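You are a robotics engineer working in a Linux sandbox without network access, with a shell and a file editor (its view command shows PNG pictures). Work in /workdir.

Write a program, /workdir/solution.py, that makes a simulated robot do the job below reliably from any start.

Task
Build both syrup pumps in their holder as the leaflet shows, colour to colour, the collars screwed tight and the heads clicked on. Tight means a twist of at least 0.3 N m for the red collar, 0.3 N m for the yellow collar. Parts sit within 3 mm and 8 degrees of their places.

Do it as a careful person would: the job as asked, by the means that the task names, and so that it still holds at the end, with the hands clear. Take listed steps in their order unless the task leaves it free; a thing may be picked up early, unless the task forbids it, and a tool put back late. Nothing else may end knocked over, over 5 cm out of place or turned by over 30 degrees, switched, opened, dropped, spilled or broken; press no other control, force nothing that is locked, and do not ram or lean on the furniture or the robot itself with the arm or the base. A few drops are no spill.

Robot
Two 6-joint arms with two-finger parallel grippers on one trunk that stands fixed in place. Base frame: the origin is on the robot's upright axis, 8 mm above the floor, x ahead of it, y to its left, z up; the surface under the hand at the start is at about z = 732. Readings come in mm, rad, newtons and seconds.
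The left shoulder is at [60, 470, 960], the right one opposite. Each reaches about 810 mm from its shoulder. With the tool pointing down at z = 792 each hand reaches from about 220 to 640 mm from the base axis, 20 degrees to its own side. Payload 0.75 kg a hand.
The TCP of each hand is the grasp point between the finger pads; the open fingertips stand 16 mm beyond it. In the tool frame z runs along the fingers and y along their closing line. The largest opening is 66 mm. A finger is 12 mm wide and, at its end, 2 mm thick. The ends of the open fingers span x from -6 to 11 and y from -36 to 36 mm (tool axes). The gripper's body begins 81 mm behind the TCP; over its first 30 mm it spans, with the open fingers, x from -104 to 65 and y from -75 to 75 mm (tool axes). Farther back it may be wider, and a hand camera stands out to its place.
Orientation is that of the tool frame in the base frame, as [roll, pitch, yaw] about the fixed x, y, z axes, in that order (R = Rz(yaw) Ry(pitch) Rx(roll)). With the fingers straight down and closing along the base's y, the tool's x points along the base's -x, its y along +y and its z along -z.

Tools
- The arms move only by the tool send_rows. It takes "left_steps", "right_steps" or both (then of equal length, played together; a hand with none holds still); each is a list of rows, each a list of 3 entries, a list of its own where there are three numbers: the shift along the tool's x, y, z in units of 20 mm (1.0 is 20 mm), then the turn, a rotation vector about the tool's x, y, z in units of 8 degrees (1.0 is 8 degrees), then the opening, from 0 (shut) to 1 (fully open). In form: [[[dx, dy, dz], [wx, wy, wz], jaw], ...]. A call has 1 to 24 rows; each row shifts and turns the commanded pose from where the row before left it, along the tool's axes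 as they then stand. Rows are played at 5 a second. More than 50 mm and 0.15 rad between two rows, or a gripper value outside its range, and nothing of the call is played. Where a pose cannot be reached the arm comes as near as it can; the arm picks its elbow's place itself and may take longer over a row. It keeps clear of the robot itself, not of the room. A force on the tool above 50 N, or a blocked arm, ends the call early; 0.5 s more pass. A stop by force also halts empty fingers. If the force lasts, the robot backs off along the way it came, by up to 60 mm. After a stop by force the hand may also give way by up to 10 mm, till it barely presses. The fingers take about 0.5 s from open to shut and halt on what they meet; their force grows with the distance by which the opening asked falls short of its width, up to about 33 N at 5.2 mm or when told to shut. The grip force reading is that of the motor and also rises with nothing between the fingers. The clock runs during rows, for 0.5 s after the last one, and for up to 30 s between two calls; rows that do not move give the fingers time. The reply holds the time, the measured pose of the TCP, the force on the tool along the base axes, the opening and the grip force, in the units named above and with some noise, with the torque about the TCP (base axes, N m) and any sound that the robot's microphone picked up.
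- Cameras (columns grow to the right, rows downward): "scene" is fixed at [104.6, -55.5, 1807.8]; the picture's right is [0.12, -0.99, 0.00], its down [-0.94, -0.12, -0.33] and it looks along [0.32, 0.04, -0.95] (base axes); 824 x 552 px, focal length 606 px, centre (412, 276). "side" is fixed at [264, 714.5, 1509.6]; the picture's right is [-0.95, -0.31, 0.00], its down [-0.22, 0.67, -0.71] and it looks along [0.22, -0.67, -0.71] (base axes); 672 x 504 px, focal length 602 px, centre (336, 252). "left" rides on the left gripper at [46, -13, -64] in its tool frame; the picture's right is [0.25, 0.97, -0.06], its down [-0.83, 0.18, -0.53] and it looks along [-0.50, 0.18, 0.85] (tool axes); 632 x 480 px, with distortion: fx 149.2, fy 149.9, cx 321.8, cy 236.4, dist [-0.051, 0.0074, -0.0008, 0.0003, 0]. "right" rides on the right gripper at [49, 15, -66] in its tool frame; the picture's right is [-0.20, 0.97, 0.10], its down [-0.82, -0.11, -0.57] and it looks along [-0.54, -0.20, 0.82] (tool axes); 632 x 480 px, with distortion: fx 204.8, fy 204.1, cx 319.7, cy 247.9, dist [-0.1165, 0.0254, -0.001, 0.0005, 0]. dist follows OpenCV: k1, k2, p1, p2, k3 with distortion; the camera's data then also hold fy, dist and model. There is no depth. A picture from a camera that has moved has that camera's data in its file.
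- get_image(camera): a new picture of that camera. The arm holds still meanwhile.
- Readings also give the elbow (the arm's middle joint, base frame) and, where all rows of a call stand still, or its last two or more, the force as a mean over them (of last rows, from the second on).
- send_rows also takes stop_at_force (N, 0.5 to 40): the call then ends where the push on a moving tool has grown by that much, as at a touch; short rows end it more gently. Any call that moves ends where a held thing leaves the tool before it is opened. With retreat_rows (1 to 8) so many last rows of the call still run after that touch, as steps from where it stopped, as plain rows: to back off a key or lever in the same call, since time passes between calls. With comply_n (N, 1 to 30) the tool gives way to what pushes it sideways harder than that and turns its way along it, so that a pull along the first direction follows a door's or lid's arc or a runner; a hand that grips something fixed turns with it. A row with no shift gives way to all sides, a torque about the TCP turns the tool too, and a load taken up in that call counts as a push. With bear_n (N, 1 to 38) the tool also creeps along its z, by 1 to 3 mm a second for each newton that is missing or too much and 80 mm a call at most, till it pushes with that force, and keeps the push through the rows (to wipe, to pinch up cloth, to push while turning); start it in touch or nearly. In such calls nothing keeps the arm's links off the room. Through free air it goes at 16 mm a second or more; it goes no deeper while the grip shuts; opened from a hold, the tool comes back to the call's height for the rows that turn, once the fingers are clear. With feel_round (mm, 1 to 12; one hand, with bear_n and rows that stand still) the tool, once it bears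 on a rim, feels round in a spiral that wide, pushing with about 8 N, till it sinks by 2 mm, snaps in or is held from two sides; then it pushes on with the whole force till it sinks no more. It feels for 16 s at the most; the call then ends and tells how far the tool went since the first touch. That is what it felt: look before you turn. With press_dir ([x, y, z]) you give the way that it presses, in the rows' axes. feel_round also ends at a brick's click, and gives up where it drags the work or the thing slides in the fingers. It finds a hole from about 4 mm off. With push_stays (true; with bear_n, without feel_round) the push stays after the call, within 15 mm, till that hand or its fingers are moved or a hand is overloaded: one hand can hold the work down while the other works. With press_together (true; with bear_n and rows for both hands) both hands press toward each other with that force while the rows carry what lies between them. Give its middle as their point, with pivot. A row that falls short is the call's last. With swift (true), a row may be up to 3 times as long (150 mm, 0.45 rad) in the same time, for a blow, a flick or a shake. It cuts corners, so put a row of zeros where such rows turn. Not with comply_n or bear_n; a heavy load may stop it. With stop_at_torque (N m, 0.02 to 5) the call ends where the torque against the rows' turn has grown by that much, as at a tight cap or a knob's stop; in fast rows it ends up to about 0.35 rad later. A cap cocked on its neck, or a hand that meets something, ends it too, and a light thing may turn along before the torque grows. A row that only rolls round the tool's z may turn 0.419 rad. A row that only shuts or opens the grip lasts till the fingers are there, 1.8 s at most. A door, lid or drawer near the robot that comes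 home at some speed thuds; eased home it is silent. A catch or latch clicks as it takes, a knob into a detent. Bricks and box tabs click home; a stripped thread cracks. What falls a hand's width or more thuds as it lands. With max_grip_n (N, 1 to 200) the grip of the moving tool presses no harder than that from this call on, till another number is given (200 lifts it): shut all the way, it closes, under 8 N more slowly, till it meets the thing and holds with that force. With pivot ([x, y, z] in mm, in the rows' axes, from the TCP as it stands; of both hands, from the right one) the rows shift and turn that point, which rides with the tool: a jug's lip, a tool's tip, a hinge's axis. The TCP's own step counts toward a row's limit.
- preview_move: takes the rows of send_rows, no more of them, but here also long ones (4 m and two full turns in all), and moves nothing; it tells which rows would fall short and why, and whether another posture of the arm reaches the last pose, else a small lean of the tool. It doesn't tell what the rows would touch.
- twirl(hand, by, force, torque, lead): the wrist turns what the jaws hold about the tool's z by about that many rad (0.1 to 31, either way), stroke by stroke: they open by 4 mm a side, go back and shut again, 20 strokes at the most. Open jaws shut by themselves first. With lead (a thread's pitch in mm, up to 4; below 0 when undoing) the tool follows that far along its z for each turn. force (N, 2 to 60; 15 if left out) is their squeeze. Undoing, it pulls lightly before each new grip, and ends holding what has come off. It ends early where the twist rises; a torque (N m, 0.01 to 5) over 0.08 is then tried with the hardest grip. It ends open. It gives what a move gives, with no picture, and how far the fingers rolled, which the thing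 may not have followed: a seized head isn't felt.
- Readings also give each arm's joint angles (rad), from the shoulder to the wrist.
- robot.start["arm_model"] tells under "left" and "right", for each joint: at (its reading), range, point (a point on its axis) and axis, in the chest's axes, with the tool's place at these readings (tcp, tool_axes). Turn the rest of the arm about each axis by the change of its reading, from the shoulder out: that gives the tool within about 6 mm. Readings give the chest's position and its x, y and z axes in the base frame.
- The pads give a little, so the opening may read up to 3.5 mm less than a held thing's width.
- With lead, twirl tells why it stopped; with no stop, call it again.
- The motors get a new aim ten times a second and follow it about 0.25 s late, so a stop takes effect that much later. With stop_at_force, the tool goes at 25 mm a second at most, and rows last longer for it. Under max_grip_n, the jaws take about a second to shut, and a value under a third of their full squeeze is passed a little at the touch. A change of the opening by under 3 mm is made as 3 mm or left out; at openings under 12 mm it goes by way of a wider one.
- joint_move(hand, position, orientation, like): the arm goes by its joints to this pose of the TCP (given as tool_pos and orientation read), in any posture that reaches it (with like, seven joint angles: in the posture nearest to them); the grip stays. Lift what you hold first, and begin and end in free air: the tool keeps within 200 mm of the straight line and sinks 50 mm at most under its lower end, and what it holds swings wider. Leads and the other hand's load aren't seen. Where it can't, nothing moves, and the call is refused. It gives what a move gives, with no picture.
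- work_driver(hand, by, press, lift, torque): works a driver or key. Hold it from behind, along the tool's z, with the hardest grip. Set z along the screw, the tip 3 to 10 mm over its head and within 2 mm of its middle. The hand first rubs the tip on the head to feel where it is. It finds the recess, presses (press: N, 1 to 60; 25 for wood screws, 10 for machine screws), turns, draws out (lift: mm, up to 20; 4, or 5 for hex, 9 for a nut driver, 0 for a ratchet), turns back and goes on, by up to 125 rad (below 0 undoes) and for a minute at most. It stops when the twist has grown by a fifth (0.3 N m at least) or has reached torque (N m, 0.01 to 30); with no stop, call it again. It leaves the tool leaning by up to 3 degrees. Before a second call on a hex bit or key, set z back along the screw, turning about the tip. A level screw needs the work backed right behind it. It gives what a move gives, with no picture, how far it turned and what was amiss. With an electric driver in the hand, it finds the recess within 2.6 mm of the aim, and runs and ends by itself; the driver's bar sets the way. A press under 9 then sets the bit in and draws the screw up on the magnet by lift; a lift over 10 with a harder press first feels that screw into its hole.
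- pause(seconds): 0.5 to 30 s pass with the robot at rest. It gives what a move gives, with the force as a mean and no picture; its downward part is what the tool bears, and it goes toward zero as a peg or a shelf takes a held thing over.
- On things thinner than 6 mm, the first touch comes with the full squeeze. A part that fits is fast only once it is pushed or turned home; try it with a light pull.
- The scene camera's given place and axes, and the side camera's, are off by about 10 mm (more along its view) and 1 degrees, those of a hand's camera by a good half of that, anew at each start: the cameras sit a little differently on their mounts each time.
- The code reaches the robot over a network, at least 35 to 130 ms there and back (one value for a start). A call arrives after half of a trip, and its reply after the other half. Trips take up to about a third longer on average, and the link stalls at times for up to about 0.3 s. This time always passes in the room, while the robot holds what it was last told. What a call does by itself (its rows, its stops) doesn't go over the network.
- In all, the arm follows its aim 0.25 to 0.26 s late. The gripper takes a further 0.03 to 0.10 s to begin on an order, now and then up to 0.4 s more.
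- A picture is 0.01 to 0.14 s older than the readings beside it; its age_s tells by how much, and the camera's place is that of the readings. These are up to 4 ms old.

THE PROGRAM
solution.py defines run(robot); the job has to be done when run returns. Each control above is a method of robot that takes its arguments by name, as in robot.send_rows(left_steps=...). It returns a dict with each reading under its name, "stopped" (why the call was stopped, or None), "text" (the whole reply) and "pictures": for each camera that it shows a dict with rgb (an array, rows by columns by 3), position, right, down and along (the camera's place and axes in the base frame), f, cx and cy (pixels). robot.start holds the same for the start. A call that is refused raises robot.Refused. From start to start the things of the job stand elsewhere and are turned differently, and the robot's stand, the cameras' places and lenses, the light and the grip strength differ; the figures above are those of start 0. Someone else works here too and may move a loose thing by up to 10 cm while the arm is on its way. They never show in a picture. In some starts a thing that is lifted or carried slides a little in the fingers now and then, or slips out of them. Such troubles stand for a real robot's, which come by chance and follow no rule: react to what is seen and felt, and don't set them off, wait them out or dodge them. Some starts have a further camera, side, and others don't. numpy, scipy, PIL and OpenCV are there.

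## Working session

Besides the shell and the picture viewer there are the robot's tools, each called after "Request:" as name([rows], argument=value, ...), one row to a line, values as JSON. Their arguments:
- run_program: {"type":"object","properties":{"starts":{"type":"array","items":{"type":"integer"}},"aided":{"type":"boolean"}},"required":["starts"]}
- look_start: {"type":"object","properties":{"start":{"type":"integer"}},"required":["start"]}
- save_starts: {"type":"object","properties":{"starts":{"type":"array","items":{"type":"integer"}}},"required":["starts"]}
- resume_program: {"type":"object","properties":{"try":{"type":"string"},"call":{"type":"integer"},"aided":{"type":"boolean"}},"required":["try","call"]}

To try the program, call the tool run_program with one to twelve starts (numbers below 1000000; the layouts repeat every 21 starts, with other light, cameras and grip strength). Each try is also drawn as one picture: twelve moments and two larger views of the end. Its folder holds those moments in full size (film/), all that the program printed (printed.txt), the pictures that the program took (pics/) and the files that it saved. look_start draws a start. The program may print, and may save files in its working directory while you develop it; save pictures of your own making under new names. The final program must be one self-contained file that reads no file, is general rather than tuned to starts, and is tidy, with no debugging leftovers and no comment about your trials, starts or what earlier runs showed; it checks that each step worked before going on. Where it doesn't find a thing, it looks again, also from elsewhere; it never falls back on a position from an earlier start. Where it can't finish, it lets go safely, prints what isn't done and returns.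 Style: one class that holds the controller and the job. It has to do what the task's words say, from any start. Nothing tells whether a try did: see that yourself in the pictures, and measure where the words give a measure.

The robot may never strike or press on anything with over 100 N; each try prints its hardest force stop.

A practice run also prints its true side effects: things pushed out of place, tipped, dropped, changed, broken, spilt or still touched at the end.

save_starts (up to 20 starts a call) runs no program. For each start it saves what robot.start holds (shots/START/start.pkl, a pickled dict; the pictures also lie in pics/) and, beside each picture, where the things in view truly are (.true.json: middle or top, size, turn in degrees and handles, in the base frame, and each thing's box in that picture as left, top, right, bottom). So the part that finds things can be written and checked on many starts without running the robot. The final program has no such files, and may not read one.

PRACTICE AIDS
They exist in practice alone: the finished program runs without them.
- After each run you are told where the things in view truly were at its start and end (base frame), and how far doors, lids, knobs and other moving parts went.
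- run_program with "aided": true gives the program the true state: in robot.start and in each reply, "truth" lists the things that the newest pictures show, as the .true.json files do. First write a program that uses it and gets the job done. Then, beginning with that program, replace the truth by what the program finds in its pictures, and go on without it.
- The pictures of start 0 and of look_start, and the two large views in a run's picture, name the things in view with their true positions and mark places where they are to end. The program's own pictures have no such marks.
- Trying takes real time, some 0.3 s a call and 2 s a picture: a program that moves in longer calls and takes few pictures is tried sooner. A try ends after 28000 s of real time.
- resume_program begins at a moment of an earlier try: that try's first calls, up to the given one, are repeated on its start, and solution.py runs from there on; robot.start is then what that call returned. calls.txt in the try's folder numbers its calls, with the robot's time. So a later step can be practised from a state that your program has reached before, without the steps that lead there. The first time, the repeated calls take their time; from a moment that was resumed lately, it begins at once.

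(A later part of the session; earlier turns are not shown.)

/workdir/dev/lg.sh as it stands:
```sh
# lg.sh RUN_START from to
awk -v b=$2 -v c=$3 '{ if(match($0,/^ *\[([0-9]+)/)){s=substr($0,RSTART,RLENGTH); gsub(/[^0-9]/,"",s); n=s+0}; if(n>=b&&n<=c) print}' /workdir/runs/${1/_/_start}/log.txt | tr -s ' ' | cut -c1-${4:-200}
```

```bash
cd /workdir && export OPENBLAS_NUM_THREADS=1; ls runs/032_start41/v | head -100 | tr '\n' ' '; bash dev/lg.sh 032_41 0 56 200; bash dev/lg.sh 032_39 70 125 200
```

```text
104.jpg 104.pkl 105.jpg 105.pkl 108.jpg 108.pkl 109.jpg 109.pkl 11.jpg 11.pkl 115.jpg 115.pkl 116.jpg 116.pkl 123.jpg 123.pkl 124.jpg 124.pkl 126.jpg 126.pkl 127.jpg 127.pkl 13.jpg 13.pkl 132.jpg 132.pkl 133.jpg 133.pkl 15.jpg 15.pkl 17.jpg 17.pkl 19.jpg 19.pkl 21.jpg 21.pkl 24.jpg 24.pkl 26.jpg 26.pkl 28.jpg 28.pkl 30.jpg 30.pkl 32.jpg 32.pkl 34.jpg 34.pkl 36.jpg 36.pkl 38.jpg 38.pkl 41.jpg 41.pkl 43.jpg 43.pkl 48.jpg 48.pkl 5.jpg 5.pkl 51.jpg 51.pkl 52.jpg 52.pkl 55.jpg 55.pkl 56.jpg 56.pkl 64.jpg 64.pkl 65.jpg 65.pkl 68.jpg 68.pkl 69.jpg 69.pkl 7.jpg 7.pkl 72.jpg 72.pkl 74.jpg 74.pkl 79.jpg 79.pkl 82.jpg 82.pkl 83.jpg 83.pkl 86.jpg 86.pkl 87.jpg 87.pkl 9.jpg 9.pkl 98.jpg 98.pkl 99.jpg 99.pkl [39 86s] find 0.76 holder at [537.2 37.8 0.2] ax [ 0.1 -0.1]
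[39 86s] find 0.85 rack at [473.2 331.8 0.1] ax [ 0. -0.1] ERR [ 13.8 -23.8 1.8]
[39 86s] find 0.85 rack at [ 607.9 -225.9 -0.3] ax [-0.1 -0.1] ERR [ 10.1 -24.1 2.2]
[39 86s] find 1.00 leaflet at [723.3 95.8 1. ] ax [ 0.2 -0. ] ERR [ 1.7 -27.4 -10. ]
[39 86s] find 0.73 bottle at [647.6 180.6 -0.2] ax [-0.4 -0.2] yaw -4 ERR [ 11.8 -24.5 1.9] tyaw -94.0
[39 86s] find 0.73 bottle at [ 493.1 -377.2 -0.1] ax [-0.1 0.2] yaw 10 ERR [ 10. -23. 1.5] tyaw -171.0
[39 86s] find 0.92 collar at [585.6 311.3 -0.1] ax [-0.2 -0. ] ERR [ 12.4 -25.3 1.1]
[39 86s] find 0.88 collar at [399.9 145.2 0.1] ax [ 0. -0.] ERR [ 12.1 -25.1 0.9]
[39 86s] find 0.87 head at [347.3 -32.2 0. ] ax [0. 0.] yaw -24 ERR [ 10.5 -24.4 1.2] tyaw -114.0
[39 86s] find 0.86 head at [415.2 -42.4 -0.1] ax [-0. 0.1] yaw -40 ERR [ 10.4 -24.7 1.3] tyaw -131.0
[39 86s] find 0.77 barrel at [381.2 325.9 0.2] ax [ 0.1 -0.1] ERR [ 12.7 -24.8 1. ]
[39 86s] find 0.68 barrel at [ 625.6 -444.6 -0. ] ax [0.1 0.1] ERR [ 7.3 -25.5 1.3]
[39 86s] find 0.88 plunger at [740. 344. 0.1] ax [-0. 0.] ERR [ 12. -28. 1.1]
[39 86s] find 0.78 plunger at [ 437.9 -265.8 -0.1] ax [-0. 0.] ERR [ 8.1 -25.2 1.3]
[39 86s] find 0.77 ball at [470.2 241.5 21.6] ax [-0. -0.] ERR [ 12.8 -25.5 0.2]
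[39 86s] find 0.76 ball at [ 610.5 -132.6 21.4] ax [-0. 0.] ERR [ 9.5 -26.4 0.5]
[39 86s] find 0.84 spring at [ 513.5 -205.7 0.2] ax [-0. 0.] ERR [ 9.5 -25.3 1.2]
[39 86s] find 0.84 spring at [554.2 445.6 0.1] ax [-0. 0.] ERR [ 12.8 -26.6 1.2]
[39 86s] scale 1.079 red
[39 86s] CHECKPOINT bottle red 1
[39 86s] plan bottle red -2.1 left tilt 35 g88 None 0.2s
[41 121s] look1 0.68 [0.68] bottle at [648.3 183.9 -0.1] ax [-0.4 -0.2] yaw -4 ERR [ 11.1 -27.7 1.6] tyaw -94.0 moved 0.2 0.4
[43 123s] look1 0.57 [0.57, 0.57, 0.57] bottle at [648.3 184. -0.1] ax [-0.4 -0.2] yaw -3 ERR [ 11. -27.8 1.4] tyaw -94.0 moved 0.1 0.3
[45 126s] settle [-0.8 -0.6 -0.7] -> [-0.8 -0.6 -0.7] 0
[46 127s] grip 33.2 33.1
[48 128s] look1 0.59 [0.59, 0.63, 0.61] bottle at [648.3 184.2 24. ] ax [0.3 0.1] yaw -4 ERR [ 10.4 -27.4 1.5] tyaw -94.0 moved 1.8 0.7
[52 137s] look2 0.63 [0.63, 0.7] bottle at [533.3 95.6 60. ] ax [ 0.9 -0.8] yaw 0 ERR [ 10.9 -26.9 1.5] tyaw -91.0 moved 1.5 2.6
[56 140s] look2 0.64 [0.64, 0.67] bottle at [535.6 94.3 42.6] ax [ 0.4 -0.3] yaw 1 ERR [ 11.1 -27.1 1.7] tyaw -89.0 moved 0.7 1.2
[56 140s] settle [-0.4 0.3 -0.5] -> [-0.4 0.3 -0.5] 0
[71 171s] look1 0.81 [0.81] bottle at [303.3 440.4 0.2] ax [-0.1 -0.2] yaw 32 ERR [4.7 4.8 1.8] tyaw 122.0 moved 0.3 0.1
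[73 174s] settle [ 0.1 0.6 -0.8] -> [ 0.1 0.6 -0.8] 0
[74 175s] grip 32.8 33.3
[76 176s] look1 0.74 [0.74] bottle at [303.3 439.8 25.5] ax [0.1 0.3] yaw 32 ERR [4.6 5. 2.4] tyaw 122.0 moved 0.2 0.4
[81 188s] look2 0.68 [0.68] bottle at [521.2 81.3 63.5] ax [-0.1 -0.1] yaw 5 ERR [7.9 5.8 2.5] tyaw 96.0 moved 0.2 0.1
[85 192s] look2 0.67 [0.67] bottle at [520.5 81. 42. ] ax [ 0. -0.] yaw 5 ERR [7.5 6. 2. ] tyaw 96.0 moved 0.1 0.3
[85 192s] settle [ 0.1 0.1 -0.3] -> [ 0.1 0.1 -0.3] 0
[90 198s] lower 28.6/2N 21.7/2N 12.6/2N 3.7/2N -0.4/6N xy [0.2 0.2]
[92 198s] look2 0.72 [0.72] bottle at [520.8 80.8 3.9] ax [-0.1 -0.1] yaw 5 ERR [7.3 6.2 3.1] tyaw 96.0 moved 0.3 0.2
[96 202s] look2 0.75 [0.75] bottle at [521.6 81.1 4. ] ax [-0.5 -0.4] yaw 5 ERR [7.8 6.2 2. ] tyaw 96.0 moved 0.8 0.5
[96 202s] CHECKPOINT bottle yellow 1
[96 202s] plan bottle yellow -2.9 right tilt 41 g88 None 0.1s
[99 213s] look1 0.67 [0.67] bottle at [ 700.4 -195.1 0.4] ax [-0.6 0.1] yaw 87 ERR [9.1 7. 1.6] tyaw -92.0 moved 0.4 1.0
[101 215s] look1 0.62 [0.62, 0.63, 0.67] bottle at [ 700.5 -195.2 0.4] ax [-0.7 0.2] yaw 87 ERR [9.1 7. 1.7] tyaw -92.0 moved 0.1 0.5
[103 218s] settle [ 0.5 -0.3 -0. ] -> [ 0.5 -0.3 -0. ] 0
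[104 219s] grip 32.0 32.8
[106 221s] look1 0.59 [0.59, 0.59, 0.66] bottle at [ 700. -195.1 24.4] ax [-0.4 0.4] yaw 87 ERR [9.4 6.8 1.6] tyaw -92.0 moved 0.5 0.2
[110 230s] look2 0.63 [0.63, 0.58, 0.62] bottle at [528.8 -23.1 63.1] ax [ 0.5 -0.2] yaw 97 ERR [8.8 6.3 1.9] tyaw -80.0 moved 0.8 1.6
[114 234s] look2 0.57 [0.57, 0.58, 0.64] bottle at [529.7 -23.4 42.4] ax [ 0.2 -0.1] yaw 96 ERR [8.1 6.4 1.6] tyaw -82.0 moved 0.2 0.7
[114 234s] settle [-0.2 0.5 0. ] -> [-0.2 0.5 0. ] 0
[119 240s] lower 28.9/2N 28.3/9N 28.3/10N 26.9/11N 26.8/10N xy [ 1.1 -0.2]
[121 240s] look2 0.57 [0.57, 0.59, 0.63] bottle at [531.6 -23.4 31.5] ax [-0.3 -0.3] yaw 97 ERR [7.6 5.6 2.5] tyaw -82.0 moved 1.5 1.3
yellow bottle: the bottle did not go in; trying again
[123 245s] CHECKPOINT bottle yellow 2
```

```bash
cd /workdir && export OPENBLAS_NUM_THREADS=1; cat src/20_shapes.py; cat dev/show.py; python dev/show.py 0 032_41:holder:98,99,115,116
```

```text
# ---------------------------------------------------------------- models of the things

PAINT = {'white': (200, 200, 195), 'milk': (185, 188, 178), 'red': (190, 35, 60),
         'yellow': (205, 170, 20), 'black': (42, 42, 46), 'hole': (20, 20, 20),
         'steel': (160, 164, 168), 'blue': (45, 90, 185), 'wood': (165, 125, 80),
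         'grey': (150, 154, 154), 'robot': (38, 38, 40)}
TABLE_PAINT = np.array([83., 95, 107])
COLOURS = ('red', 'yellow')


def hull(points, paint, pose=np.eye(4)):
    points = apply(pose, points)
    planes = np.unique(ConvexHull(points).equations.round(4) + 0.0, axis=0)
    return Record(form='hull', planes=planes.astype(F32), pose=np.eye(4), points=points,
                  paint=paint)


def block(low, high, paint, pose=np.eye(4)):
    return hull(corners(low, high), paint, pose)


def tube(radius, bottom, top, paint, bore=0, pose=np.eye(4)):
    rim = [(1.08 * radius * np.cos(a), 1.08 * radius * np.sin(a), z)
           for a in np.arange(8) * np.pi / 4 for z in (bottom, top)]
    return Record(form='tube', radius=radius, bore=bore, bottom=bottom, top=top, pose=pose,
                  points=apply(pose, rim), paint=paint)


def sphere(radius, paint):
    return Record(form='sphere', radius=radius, pose=shift(radius * Z), paint=paint,
                  points=tube(radius, 0, 2 * radius, paint).points)


def holder_solids(left_colour):
    solids = [block((-39.6, -94.1, 0), (39.6, 94.1, 3.6), 'grey'),
              block((-11.7, -116, 0), (11.7, 116, 2), 'grey')]
    for colour in COLOURS:
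        y = 50 if colour == left_colour else -50
        solids += [block((26, -29.4, 3.6), (29.4, 29.4, 35), 'grey',
                         shift(y * Y) @ turn(2, k * np.pi / 2)) for k in range(4)]
        solids.append(block((-29.7, y - 26.7, 8.2), (-29.4, y + 26.7, 28.9), colour))
    return solids


@lru_cache(None)
def model(kind, colour=None):
    """The solids of a thing at its nominal size, standing on its origin."""
    if kind == 'holder':
        solids = holder_solids(colour)
    elif kind == 'leaflet':
        solids = [block((0, -210, z), (2, 210, z + 34), 'white', turn(1, 0.52))
                  for z in range(0, 306, 34)] + [block((0, -210, 0), (192, 210, 2), 'white')]
    elif kind == 'rack':
        solids = [block((-115, -35, 0), (115, 35, 9.8), 'wood'),
                  tube(5.5, 10, 20.7, 'wood', 0, shift(85 * X)),
                  tube(5, 10, 18, 'wood', 0, shift(30 * X)),
                  tube(13, 10, 18, 'wood', 10, shift(-25 * X)),
                  tube(11, 10, 34, 'wood', 5, shift(-85 * X))]
    elif kind == 'bottle':
        shoulder = np.r_[corners((-25, -25, 73.1), (25, 25, 75.6)),
                         corners((-14, -14, 78), (14, 14, 78.4))]
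        solids = [block((-25, -25, 0), (25, 25, 34.4), 'white'),
                  block((-25, -25, 34.4), (25, 25, 73.1), colour), hull(shoulder, 'white'),
                  tube(15.9, 76, 94, 'white', 12.7), tube(12.7, 76, 78.6, 'hole')]
    elif kind == 'barrel':
        solids = [tube(3.9, 0, 35.3, 'milk'), tube(11.7, 35.3, 86.2, 'milk', 9.8),
                  tube(15.5, 86.2, 88.2, 'milk', 9.8), tube(12, 88.2, 98, 'milk', 9.8),
                  hull(np.r_[tube(3.7, 29, 30, 'milk').points,
                             tube(11, 35.5, 36, 'milk').points], 'milk')]
    elif kind == 'ball':
        solids = [sphere(6, 'blue')]
    elif kind == 'spring':
        solids = [tube(8.2, 0, 29.5, 'steel', 6.8)]
    elif kind == 'plunger':
        solids = [tube(8.4, 0, 12.4, 'black'), tube(4.9, 12.4, 42.3, 'black'),
                  tube(3.5, 42.3, 52, 'black')]
    elif kind == 'collar':
        solids = [tube(20.1, 0, 15, colour, 16.6), tube(20.1, 15, 17.3, colour, 12.8),
                  tube(15.5, 17.3, 28, colour, 12.8), tube(13, 25, 28, colour),
                  tube(5.2, 24.9, 28.1, 'hole')]
    elif kind == 'head':
        spout = shift(15.6 * Z) @ turn(1, -np.pi / 2)
        solids = [tube(10.5, 0, 13, colour), tube(14, 13, 20, colour), tube(12.4, 20, 22, colour),
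                  tube(3.5, 10, 32.5, colour, 0, spout),
                  tube(3.5, 0, 9, colour, 0, spout @ shift(31.5 * Z) @ turn(1, -0.62))]
    elif kind == 'finger':
        solids = [hull(np.r_[corners((-1.5, 0, 15.7), (8.5, 1.7, 15.8)),
                             corners((-25.1, 6.5, -50), (21.5, 31, -49.9))] * (1, colour, 1),
                       'robot')]
    elif kind == 'knuckle':
        solids = [hull(np.r_[corners((-18, 3, -28), (19, 24, -27.9)),
                             corners((-27, 4, -80), (31, 34, -42))] * (1, colour, 1), 'robot')]
    elif kind == 'palm':
        solids = [block((-38, -75, -111), (38, 75, -78), 'robot'),
                  block((-115, -27, -150), (-30, 27, -103), 'robot'),
                  block((-38, -38, -235), (38, 38, -111), 'robot')]
    elif kind == 'camera':
        solids = [block((-28, -16, -38), (21, 16, -4), 'robot')]
    elif kind == 'forearm':
        solids = [block((-40, -42, -42), (FOREARM, 42, 42), 'robot')]
    else:
        raise ValueError(kind)
    points = np.vstack([solid.points for solid in solids])
    middle = (points.min(0) + points.max(0)) / 2
    return Record(solids=solids, middle=middle, radius=norm(points - middle, axis=1).max(),
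                  box=corners(points.min(0), points.max(0)))


def chords(points, count):
    """Points along all straight lines between the given ones."""
    first, second = np.triu_indices(len(points), 1)
    share = np.linspace(0, 1, count)[:, None, None]
    return (points[first] * share + points[second] * (1 - share)).reshape(-1, 3)


@lru_cache(None)
def skin(kind, colour=None):
    """A thinned cloud of points over a model, its corners included."""
    shape = model(kind, colour)
    points = np.vstack([solid.points for solid in shape.solids]
                       + [chords(solid.points, 25) for solid in shape.solids])
    cell = 3 if kind == 'finger' else np.clip(shape.radius / 4, 4, 30)
    keep = np.unique(np.round(points / cell), axis=0, return_index=True)[1]
    return points[np.union1d(keep, np.arange(len(shape.solids[0].points)))]


import sys; sys.path.insert(0,'/workdir/dev')
from harness import *
import glob
# show.py half RUN:kind:n1,n2r,n3p ... : crops around the held/nearest thing (r raw, p overlay before absorbing, h hues)
os.system('rm -f /workdir/tmp/a.png'); half=int(sys.argv[1]); ims=[]
for arg in sys.argv[2:]:
  run,kind,ns=arg.split(':'); run=glob.glob('/workdir/runs/'+run.replace('_','*start'))[0]
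  for n in ns.split(','):
    mode=n.lstrip('0123456789'); n=int(n.rstrip('rph')); n=min((int(f[:-4]) for f in os.listdir(run+'/v')),key=lambda m:abs(m-n-.1))
    b,v=load_view(run,n); W=b.landmarks()
    if mode=='': R=b.absorb(v,W); print(n,v.camera,' '.join(f'{o.thing.kind[:4]}{o.score:.2f}/{b.likeness(v,o):.2f}/{o.length:.0f}' for o in R if o.thing.kind==kind))
    k=max(1,round(180/half)) if half else 1
    im=cv2.resize(np.clip(v.rgb*(120/np.percentile(v.rgb,70)),0,255).astype(np.uint8),None,fx=k,fy=k,interpolation=cv2.INTER_CUBIC) if mode=='r' else overlay(b,v,b.things+b.fingers(v),k=k)
    if mode=='h': im=cv2.resize(np.uint8([(0,0,255),(255,0,0),(255,255,0),(160,110,50),(0,0,0),(255,255,255),(90,120,140)])[v.hues],None,fx=k,fy=k,interpolation=cv2.INTER_NEAREST)
    if half:
        C=b.camera_pose(v); t=min(b.all_of(kind) or [t for t in b.missing if t.kind==kind],key=lambda t:min(norm(b.pose_of(t)[:3,3]-b.tool(a)[:3,3]) for a in b.arms.values() if a.held or norm(b.tool(a)[:2,3]-(270,500*a.side))>60))
        u=np.clip(project(v.lens,apply(inverse(C)@b.pose_of(t),model(t.kind,t.colour).middle*b.scale*(1.4 if kind in('barrel','bottle') else 1))),half,v.lens.size-half).astype(int)
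        im=im[(u[1]-half)*k:(u[1]+half)*k,(u[0]-half)*k:(u[0]+half)*k]
    ims.append(im)
mont(ims,'/workdir/tmp/a.png',min(len(ims),4 if half else 2))
98 left hold0.96/1.00/176
99 right hold0.80/0.94/1487
115 left hold0.71/0.92/1826
116 right hold0.82/0.96/1526
```

View /workdir/tmp/a.png

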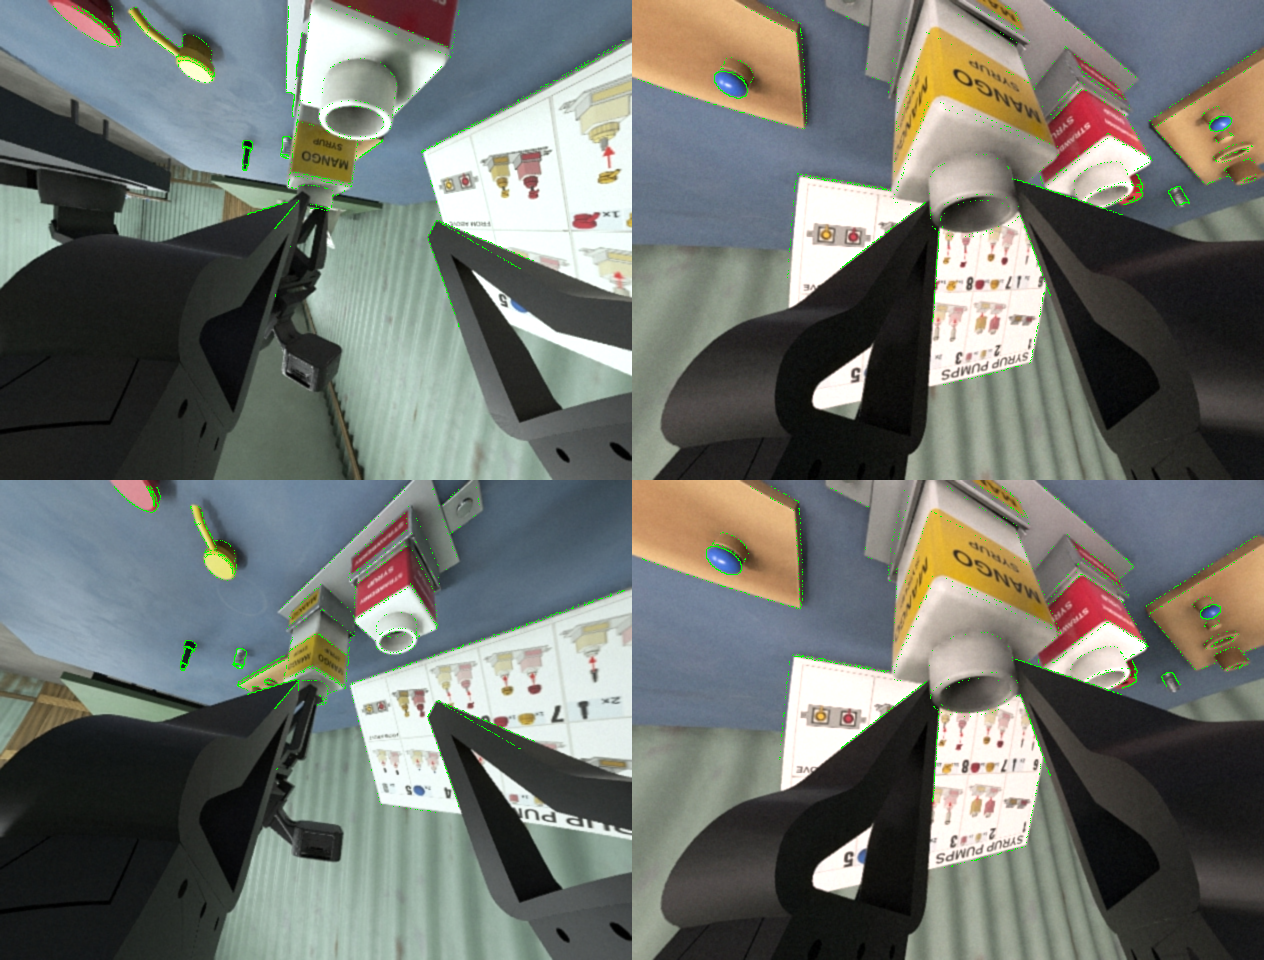

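```bash
cd /workdir && export OPENBLAS_NUM_THREADS=1; python dev/show.py 120 032_41:bottle:79,83p,83,87,82,86,108,109; cat src/40_estimate.py
```

```text
79 right bott0.80/0.94/1729
83 right bott0.84/0.97/727 bott0.29/0.86/1688
87 right bott0.85/0.98/770 bott0.45/0.84/1687
82 left bott0.84/0.98/969 bott0.62/0.96/375
86 left bott0.82/0.98/962 bott0.61/0.95/411
108 left bott0.78/0.95/795 bott0.57/0.94/440
109 right bott0.81/0.98/787 bott0.42/0.85/1676
class PumpBuilder:
    """The controller and the job."""

    def __init__(self, robot):
        self.robot = robot
        self.clicked = False
        self.knocks = 0
        self.mishaps = []                                    # the tool poses at setbacks
        self.scale = 1.0
        self.cover = np.array([[0.05 ** 2]])
        self.nodes = []
        self.things = []
        self.missing = [
            self.add_node(np.eye(4), np.zeros(6), kind=kind,
                          colour=colour if looks.hue is None or kind == 'holder' else None,
                          arm=None, pump=None, doubt=0, sought=0)
            for kind, looks in LOOKS.items()
            for colour in COLOURS[:1 if kind in ('holder', 'leaflet') else 2]]
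        self.table = None
        self.lenses = {}
        self.mounts = {}
        self.stand = self.add_node(shift(-738 * Z), [0, 0, 9, 0, 0, 0])
        self.arms = {hand: self.make_arm(hand) for hand in SHOULDERS}
        self.take_readings(robot.start)
        for name in ('scene', *SHOULDERS):
            picture = (robot.start['pictures'].get(name)
                       or robot.get_image(camera=name)['pictures'][name])
            self.lenses[name] = make_lens(picture)
            if name in self.arms:
                pose, spread = inverse(self.arms[name].read) @ given_pose(picture), (5, 0.01)
            else:
                pose, spread = given_pose(picture), (11, 0.018)
            self.mounts[name] = self.add_node(pose, np.repeat(spread, 3), given=pose)

    def make_arm(self, hand):
        errors = [self.add_node(np.eye(4), np.r_[[5 if k == 0 else 0.6] * 3,
                                                 0.003 + 0.04 * np.eye(3)[axis]])
                  for k, (_, axis) in enumerate(JOINTS)]
        return Record(hand=hand, side=np.sign(SHOULDERS[hand][1]), errors=errors,
                      command=None, aim=None, trim=np.zeros(6), way=np.zeros(6),
                      held=None, grip=None, opening=66)

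    def take_readings(self, reply):
        self.reply = reply
        for hand, arm in self.arms.items():
            if arm.held and arm.held.kind == 'head':
                self.clicked |= 'snap' in reply['text'].partition('heard')[2]
            arm.read = shift(reply[f'{hand}_tool_pos'])
            arm.read[:3, :3] = Rotation.from_euler('xyz', reply[f'{hand}_orientation']).as_matrix()
            angles = np.delete(reply[f'{hand}_joint angles'], 2)
            angles[[0, 3, 5]] *= -arm.side
            arm.joints = sharpened(angles, inverse(shift(SHOULDERS[hand])) @ arm.read, 150)
            arm.width = reply[f'{hand}_grip_width']
            arm.force = np.array(reply[f'{hand}_contact_force'])
            arm.torque = np.array(reply[f'{hand}_wrist_torque'])

    # ------------------------------------------------------------ the filter

    def add_node(self, pose, spread, **fields):
        """A pose that the filter estimates; its error is a twist in its own frame."""
        count = len(self.cover)
        self.cover = np.pad(self.cover, (0, 6))
        node = Record(slot=slice(count, count + 6), pose=pose, **fields)
        self.cover[node.slot, node.slot] = np.diag(np.square(spread))
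        self.nodes.append(node)
        return node

    def put(self, thing, pose, shifts, turns):
        """Starts a thing's estimate afresh."""
        thing.pose = pose
        self.cover[thing.slot] = self.cover[:, thing.slot] = 0
        self.loosen([thing], shifts, turns)

    def loosen(self, things, shifts, turns, about=None):
        """Lets things have moved as one, about the first one's foot or in the frame given."""
        about = shift(self.pose_of(things[0])[:3, 3]) if about is None else about
        carry = np.zeros((len(self.cover), 6))
        for thing in things:
            carry[thing.slot] = adjoint(inverse(self.pose_of(thing)) @ about)
        spread = np.r_[np.broadcast_to(shifts, 3), np.broadcast_to(turns, 3)]
        self.cover += carry * spread ** 2 @ carry.T

    def remember(self):
        return self.scale, self.cover.copy(), [node.pose for node in self.nodes]

    def recall(self, state):
        self.scale, self.cover = state[0], state[1].copy()
        for node, pose in zip(self.nodes, state[2]):
            node.pose = pose

    def follow(self, links):
        """The pose at the end of a chain of fixed poses and nodes, and its rates by the state."""
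        pose, rates = np.eye(4), np.zeros((6, len(self.cover)))
        for link in links:
            if isinstance(link, Record):
                pose = pose @ link.pose
                rates[:, link.slot] = adjoint(pose)
            else:
                pose = pose @ link
        return pose, rates

    def arm_chain(self, arm, joints=None):
        if arm is None:
            return []
        links = [self.stand, shift(SHOULDERS[arm.hand])]
        for (offset, axis), error, angle in zip(JOINTS, arm.errors,
                                                arm.joints if joints is None else joints):
            links += [offset, error, turn(axis, angle)]
        return links + [FLANGE]

    def tool(self, arm, joints=None):
        """Where the tool truly is at these joint readings, or at the present ones."""
        return self.follow(self.arm_chain(arm, joints))[0]

    def pose_of(self, thing):
        return thing.pose if thing.arm is None else self.tool(thing.arm) @ thing.pose

    def hand_over(self, thing, arm):
        """From now on the thing rides with this arm, or with none."""
        pose, rates = self.follow(self.arm_chain(thing.arm) + [thing])
        parent, parent_rates = self.follow(self.arm_chain(arm))
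        change = np.eye(len(self.cover))
        change[thing.slot] = adjoint(inverse(pose)) @ (rates - parent_rates)
        self.cover = change @ self.cover @ change.T
        if thing.arm:
            thing.arm.held = None
        thing.pose, thing.arm = inverse(parent) @ pose, arm
        if arm:
            arm.held = thing

    def nudge(self, step):
        self.scale *= 1 + step[0]
        for node in self.nodes:
            node.pose = node.pose @ twist(step[node.slot])

    # ------------------------------------------------------------ looking

    def snap(self, camera):
        picture = self.robot.get_image(camera=camera)['pictures'][camera]
        if camera in self.arms:
            tool = given_pose(picture) @ inverse(self.mounts[camera].given)
            self.arms[camera].joints = sharpened(self.arms[camera].joints,
                                                 inverse(shift(SHOULDERS[camera])) @ tool, 1500)
        view = Record(camera=camera, lens=self.lenses[camera],
                      joints={hand: arm.joints for hand, arm in self.arms.items()},
                      widths={hand: arm.width for hand, arm in self.arms.items()})
        image, view.table = develop(picture['rgb'], view.lens, self.camera_pose(view))
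        view.images, view.hues = (image, tint(image)), classify(image, view.table)
        return view

    def camera_pose(self, view):
        return self.follow(self.camera_chain(view))[0]

    def camera_chain(self, view):
        arm = self.arms.get(view.camera)
        carrier = self.arm_chain(arm, view.joints[arm.hand]) if arm else [self.stand]
        return carrier + [self.mounts[view.camera]]

    def hand_pieces(self, arm, width):
        """(kind, side, pose in the tool's frame) of the pieces of a hand."""
        return [(kind, side, shift(side * width / 2 * Y))
                for kind in ('finger', 'knuckle') for side in (1, -1)] + [
            ('palm', None, np.eye(4)), ('camera', None, shift(self.mounts[arm.hand].pose[:3, 3]))]

    def robot_pieces(self, view):
        pieces = []
        for hand, arm in self.arms.items():
            links = link_poses(view.joints[hand])
            listed = self.hand_pieces(arm, view.widths[hand])
            listed.append(('forearm', None, inverse(links[-1]) @ links[2]))
            pieces += [Record(slot=(hand, kind, side), kind=kind, colour=side, pose=pose, arm=arm)
                       for kind, side, pose in listed[:4 if hand == view.camera else None]]
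        return pieces

    def sight(self, view, wanted, whole=False):
        """Draws what a view should show; gives the drawing and the wanted things' outlines."""
        camera, camera_rates = self.follow(self.camera_chain(view))
        to_camera = inverse(camera)
        carriers = {hand: self.follow(self.arm_chain(arm, view.joints[hand]))
                    for hand, arm in self.arms.items()}
        others = [thing for thing in self.things + self.robot_pieces(view)
                  if all(thing.slot != one.slot for one in wanted)]
        items = [(model(thing.kind, thing.colour),
                  to_camera @ (carriers[thing.arm.hand][0] if thing.arm else np.eye(4))
                  @ thing.pose, self.size_of(thing), SHADE.get(thing.kind, 1) if thing.arm else 1)
                 for thing in wanted + others]
        boxes = np.array([pixel_box(view.lens, apply(pose, size * shape.box), 10)
                          for shape, pose, size, _ in items[:len(wanted)]]
                         + [((0, 0), view.lens.size * whole)])
        boxes = boxes[(boxes[:, 1] - boxes[:, 0]).min(1) > 14]
        if not len(boxes):
            return None, []
        drawing = draw(view, items, camera[2, :3], boxes[:, 0].min(0), boxes[:, 1].max(0))
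        seen = []
        modes = [int(thing.kind == 'spring') for thing in wanted]
        for index, outline in enumerate(outlines(view.lens, drawing, modes)):
            if outline is None or outline.length < 14:
                continue
            thing = wanted[index]
            carrier, rates = carriers[thing.arm.hand] if thing.arm else self.follow([])
            if isinstance(thing.slot, slice):
                rates = rates + self.follow([carrier, thing])[1]
            grows = np.eye(1, len(self.cover)) * (thing.kind in SCALED)
            outline.rates = np.r_[adjoint(to_camera) @ (rates - camera_rates), grows]
            outline.play = np.zeros((7, 12))
            for k, (hand, arm) in enumerate(self.arms.items()):
                share = (thing.arm is arm) - (view.camera == hand)
                outline.play[:6, 6 * k:6 * k + 6] = (adjoint(to_camera @ carriers[hand][0])
                                                     * ARM_PLAY * share)
            outline.thing, outline.index, outline.origin = thing, index, items[index][1][:3, 3]
            outline.drawing = drawing
            outline.zoom = view.lens.focal[0] / outline.points[:, 2].mean()
            seen.append(outline)
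        return drawing, seen

    def size_of(self, thing):
        return self.scale if thing.kind in SCALED else getattr(thing, 'size', 1)

    def expected_spread(self, seen):
        rates = np.vstack([outline.rates for outline in seen])
        play = np.vstack([outline.play for outline in seen])
        return rates, rates @ self.cover @ rates.T + play @ play.T

    def coarse_shifts(self, view, seen):
        """The shift of each outline in the picture, as far as they agree with each other."""
        rates = block_diag(*[pixel_rates(view.lens, np.tile(outline.points.mean(0), (2, 1)),
                                         np.eye(2), outline.origin) for outline in seen])
        spread = rates @ self.expected_spread(seen)[1] @ rates.T
        widths = np.sqrt(np.diag(spread).reshape(-1, 2).max(1))
        spread += np.diag(np.repeat(1 + np.minimum(0.2 * widths, 2), 2) ** 2)
        options = [likely_shifts(view.images[outline.mode], outline, int(min(3 * width + 4, 64)))
                   for outline, width in zip(seen, widths)]
        return agreeing_shifts(options, spread,
                               [np.clip(outline.length / 4, 15, 40) for outline in seen])

    def absorb(self, view, wanted):
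        """Fits the state to a view.  Gives the outlines in sight, each with its score (0 to 1)."""
        drawing, seen = self.sight(view, wanted)
        shifts = self.coarse_shifts(view, seen) if seen else {}
        results = {outline.index: outline for outline in seen}
        for outline in seen:
            outline.score = 0
        offsets = {seen[k].index: offset for k, offset in shifts.items()}
        total, shrink = np.zeros(len(self.cover)), 0
        for reach in (4, 3, 3, 2.5, 2.5, 2.5):
            seen = [outline for outline in seen if outline.index in offsets]
            if not seen:
                self.nudge(-total)
                return list(results.values())
            for outline in seen:
                outline.offsets, outline.quality, outline.strength = edge_offsets(
                    view.images[outline.mode], drawing, outline, offsets[outline.index],
                    reach * np.clip(outline.zoom, 1, 3 if reach > 3 else 1.5))
                outline.guess = outline.normals @ offsets[outline.index]
                results[outline.index] = outline
            estimate, shrink, moved = self.fit_edges(view, seen, total)
            self.nudge(estimate - total)
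            total = estimate
            if moved < 1.2:
                break
            offsets = {outline.index: np.zeros(2) for outline in seen}
            drawing, seen = self.sight(view, wanted)
        self.cover -= (shrink + shrink.T) / 2
        matched = [outline for outline in results.values() if outline.score]
        unmatched = [outline.thing for outline in results.values() if not outline.score]
        if matched and unmatched and reach < 4:
            return matched + self.absorb(view, unmatched)
        return list(results.values())

    def fit_edges(self, view, seen, total):
        """One robust Kalman step: the state's change, its covariance's, and the pixels moved."""
        rates, spread = self.expected_spread(seen)
        so_far = (rates @ total).reshape(-1, 7)
        for outline in seen:
            outward = ((outline.pixels - outline.pixels.mean(0)) * outline.normals).sum(1)
            outline.rows = pixel_rates(view.lens, outline.points, outline.normals, outline.origin)
            outline.noise = np.hypot(0.45, 0.35 * outline.zoom)
            outline.biases = outline.noise * np.c_[0.35 * outline.normals, 0.6 * np.sign(outward)]
            outline.misfit = outline.offsets - outline.guess
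        for softness in (4, 2.5, 1.6, 1.3):
            blocks, pulls = [], []
            for outline, done in zip(seen, so_far):
                weights = (outline.quality * outline.strength / outline.noise ** 2
                           / (1 + (outline.misfit / softness / outline.noise) ** 2) ** 2
                           * min(outline.length / 4, 60) / len(outline.pixels))
                if softness < 2:
                    weights = weights * np.clip((outline.score - 0.2) / 0.25, 0, 1) ** 2
                weighted = outline.biases.T * weights
                outline.unbias = outline.biases @ np.linalg.solve(
                    weighted @ outline.biases + np.eye(3), weighted)
                weighted = (outline.rows - outline.unbias @ outline.rows).T * weights
                blocks.append(weighted @ outline.rows)
                pulls.append(weighted @ (outline.offsets + outline.rows @ done))
            information = block_diag(*blocks)
            blend = inverse(np.eye(len(spread)) + information @ spread)
            pull = blend @ np.concatenate(pulls)
            moved = 0
            for outline, change in zip(seen, (spread @ pull).reshape(-1, 7) - so_far):
                left = outline.offsets - outline.rows @ change
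                outline.misfit = left - outline.unbias @ left
                outline.score = np.average(
                    outline.quality * np.exp(-0.5 * (left / (2 * outline.noise)) ** 2),
                    weights=outline.strength)
                moved = max(moved, np.percentile(abs(outline.rows @ change), 90))
        gain = self.cover @ rates.T
        return gain @ pull, gain @ blend @ information @ gain.T, moved
```

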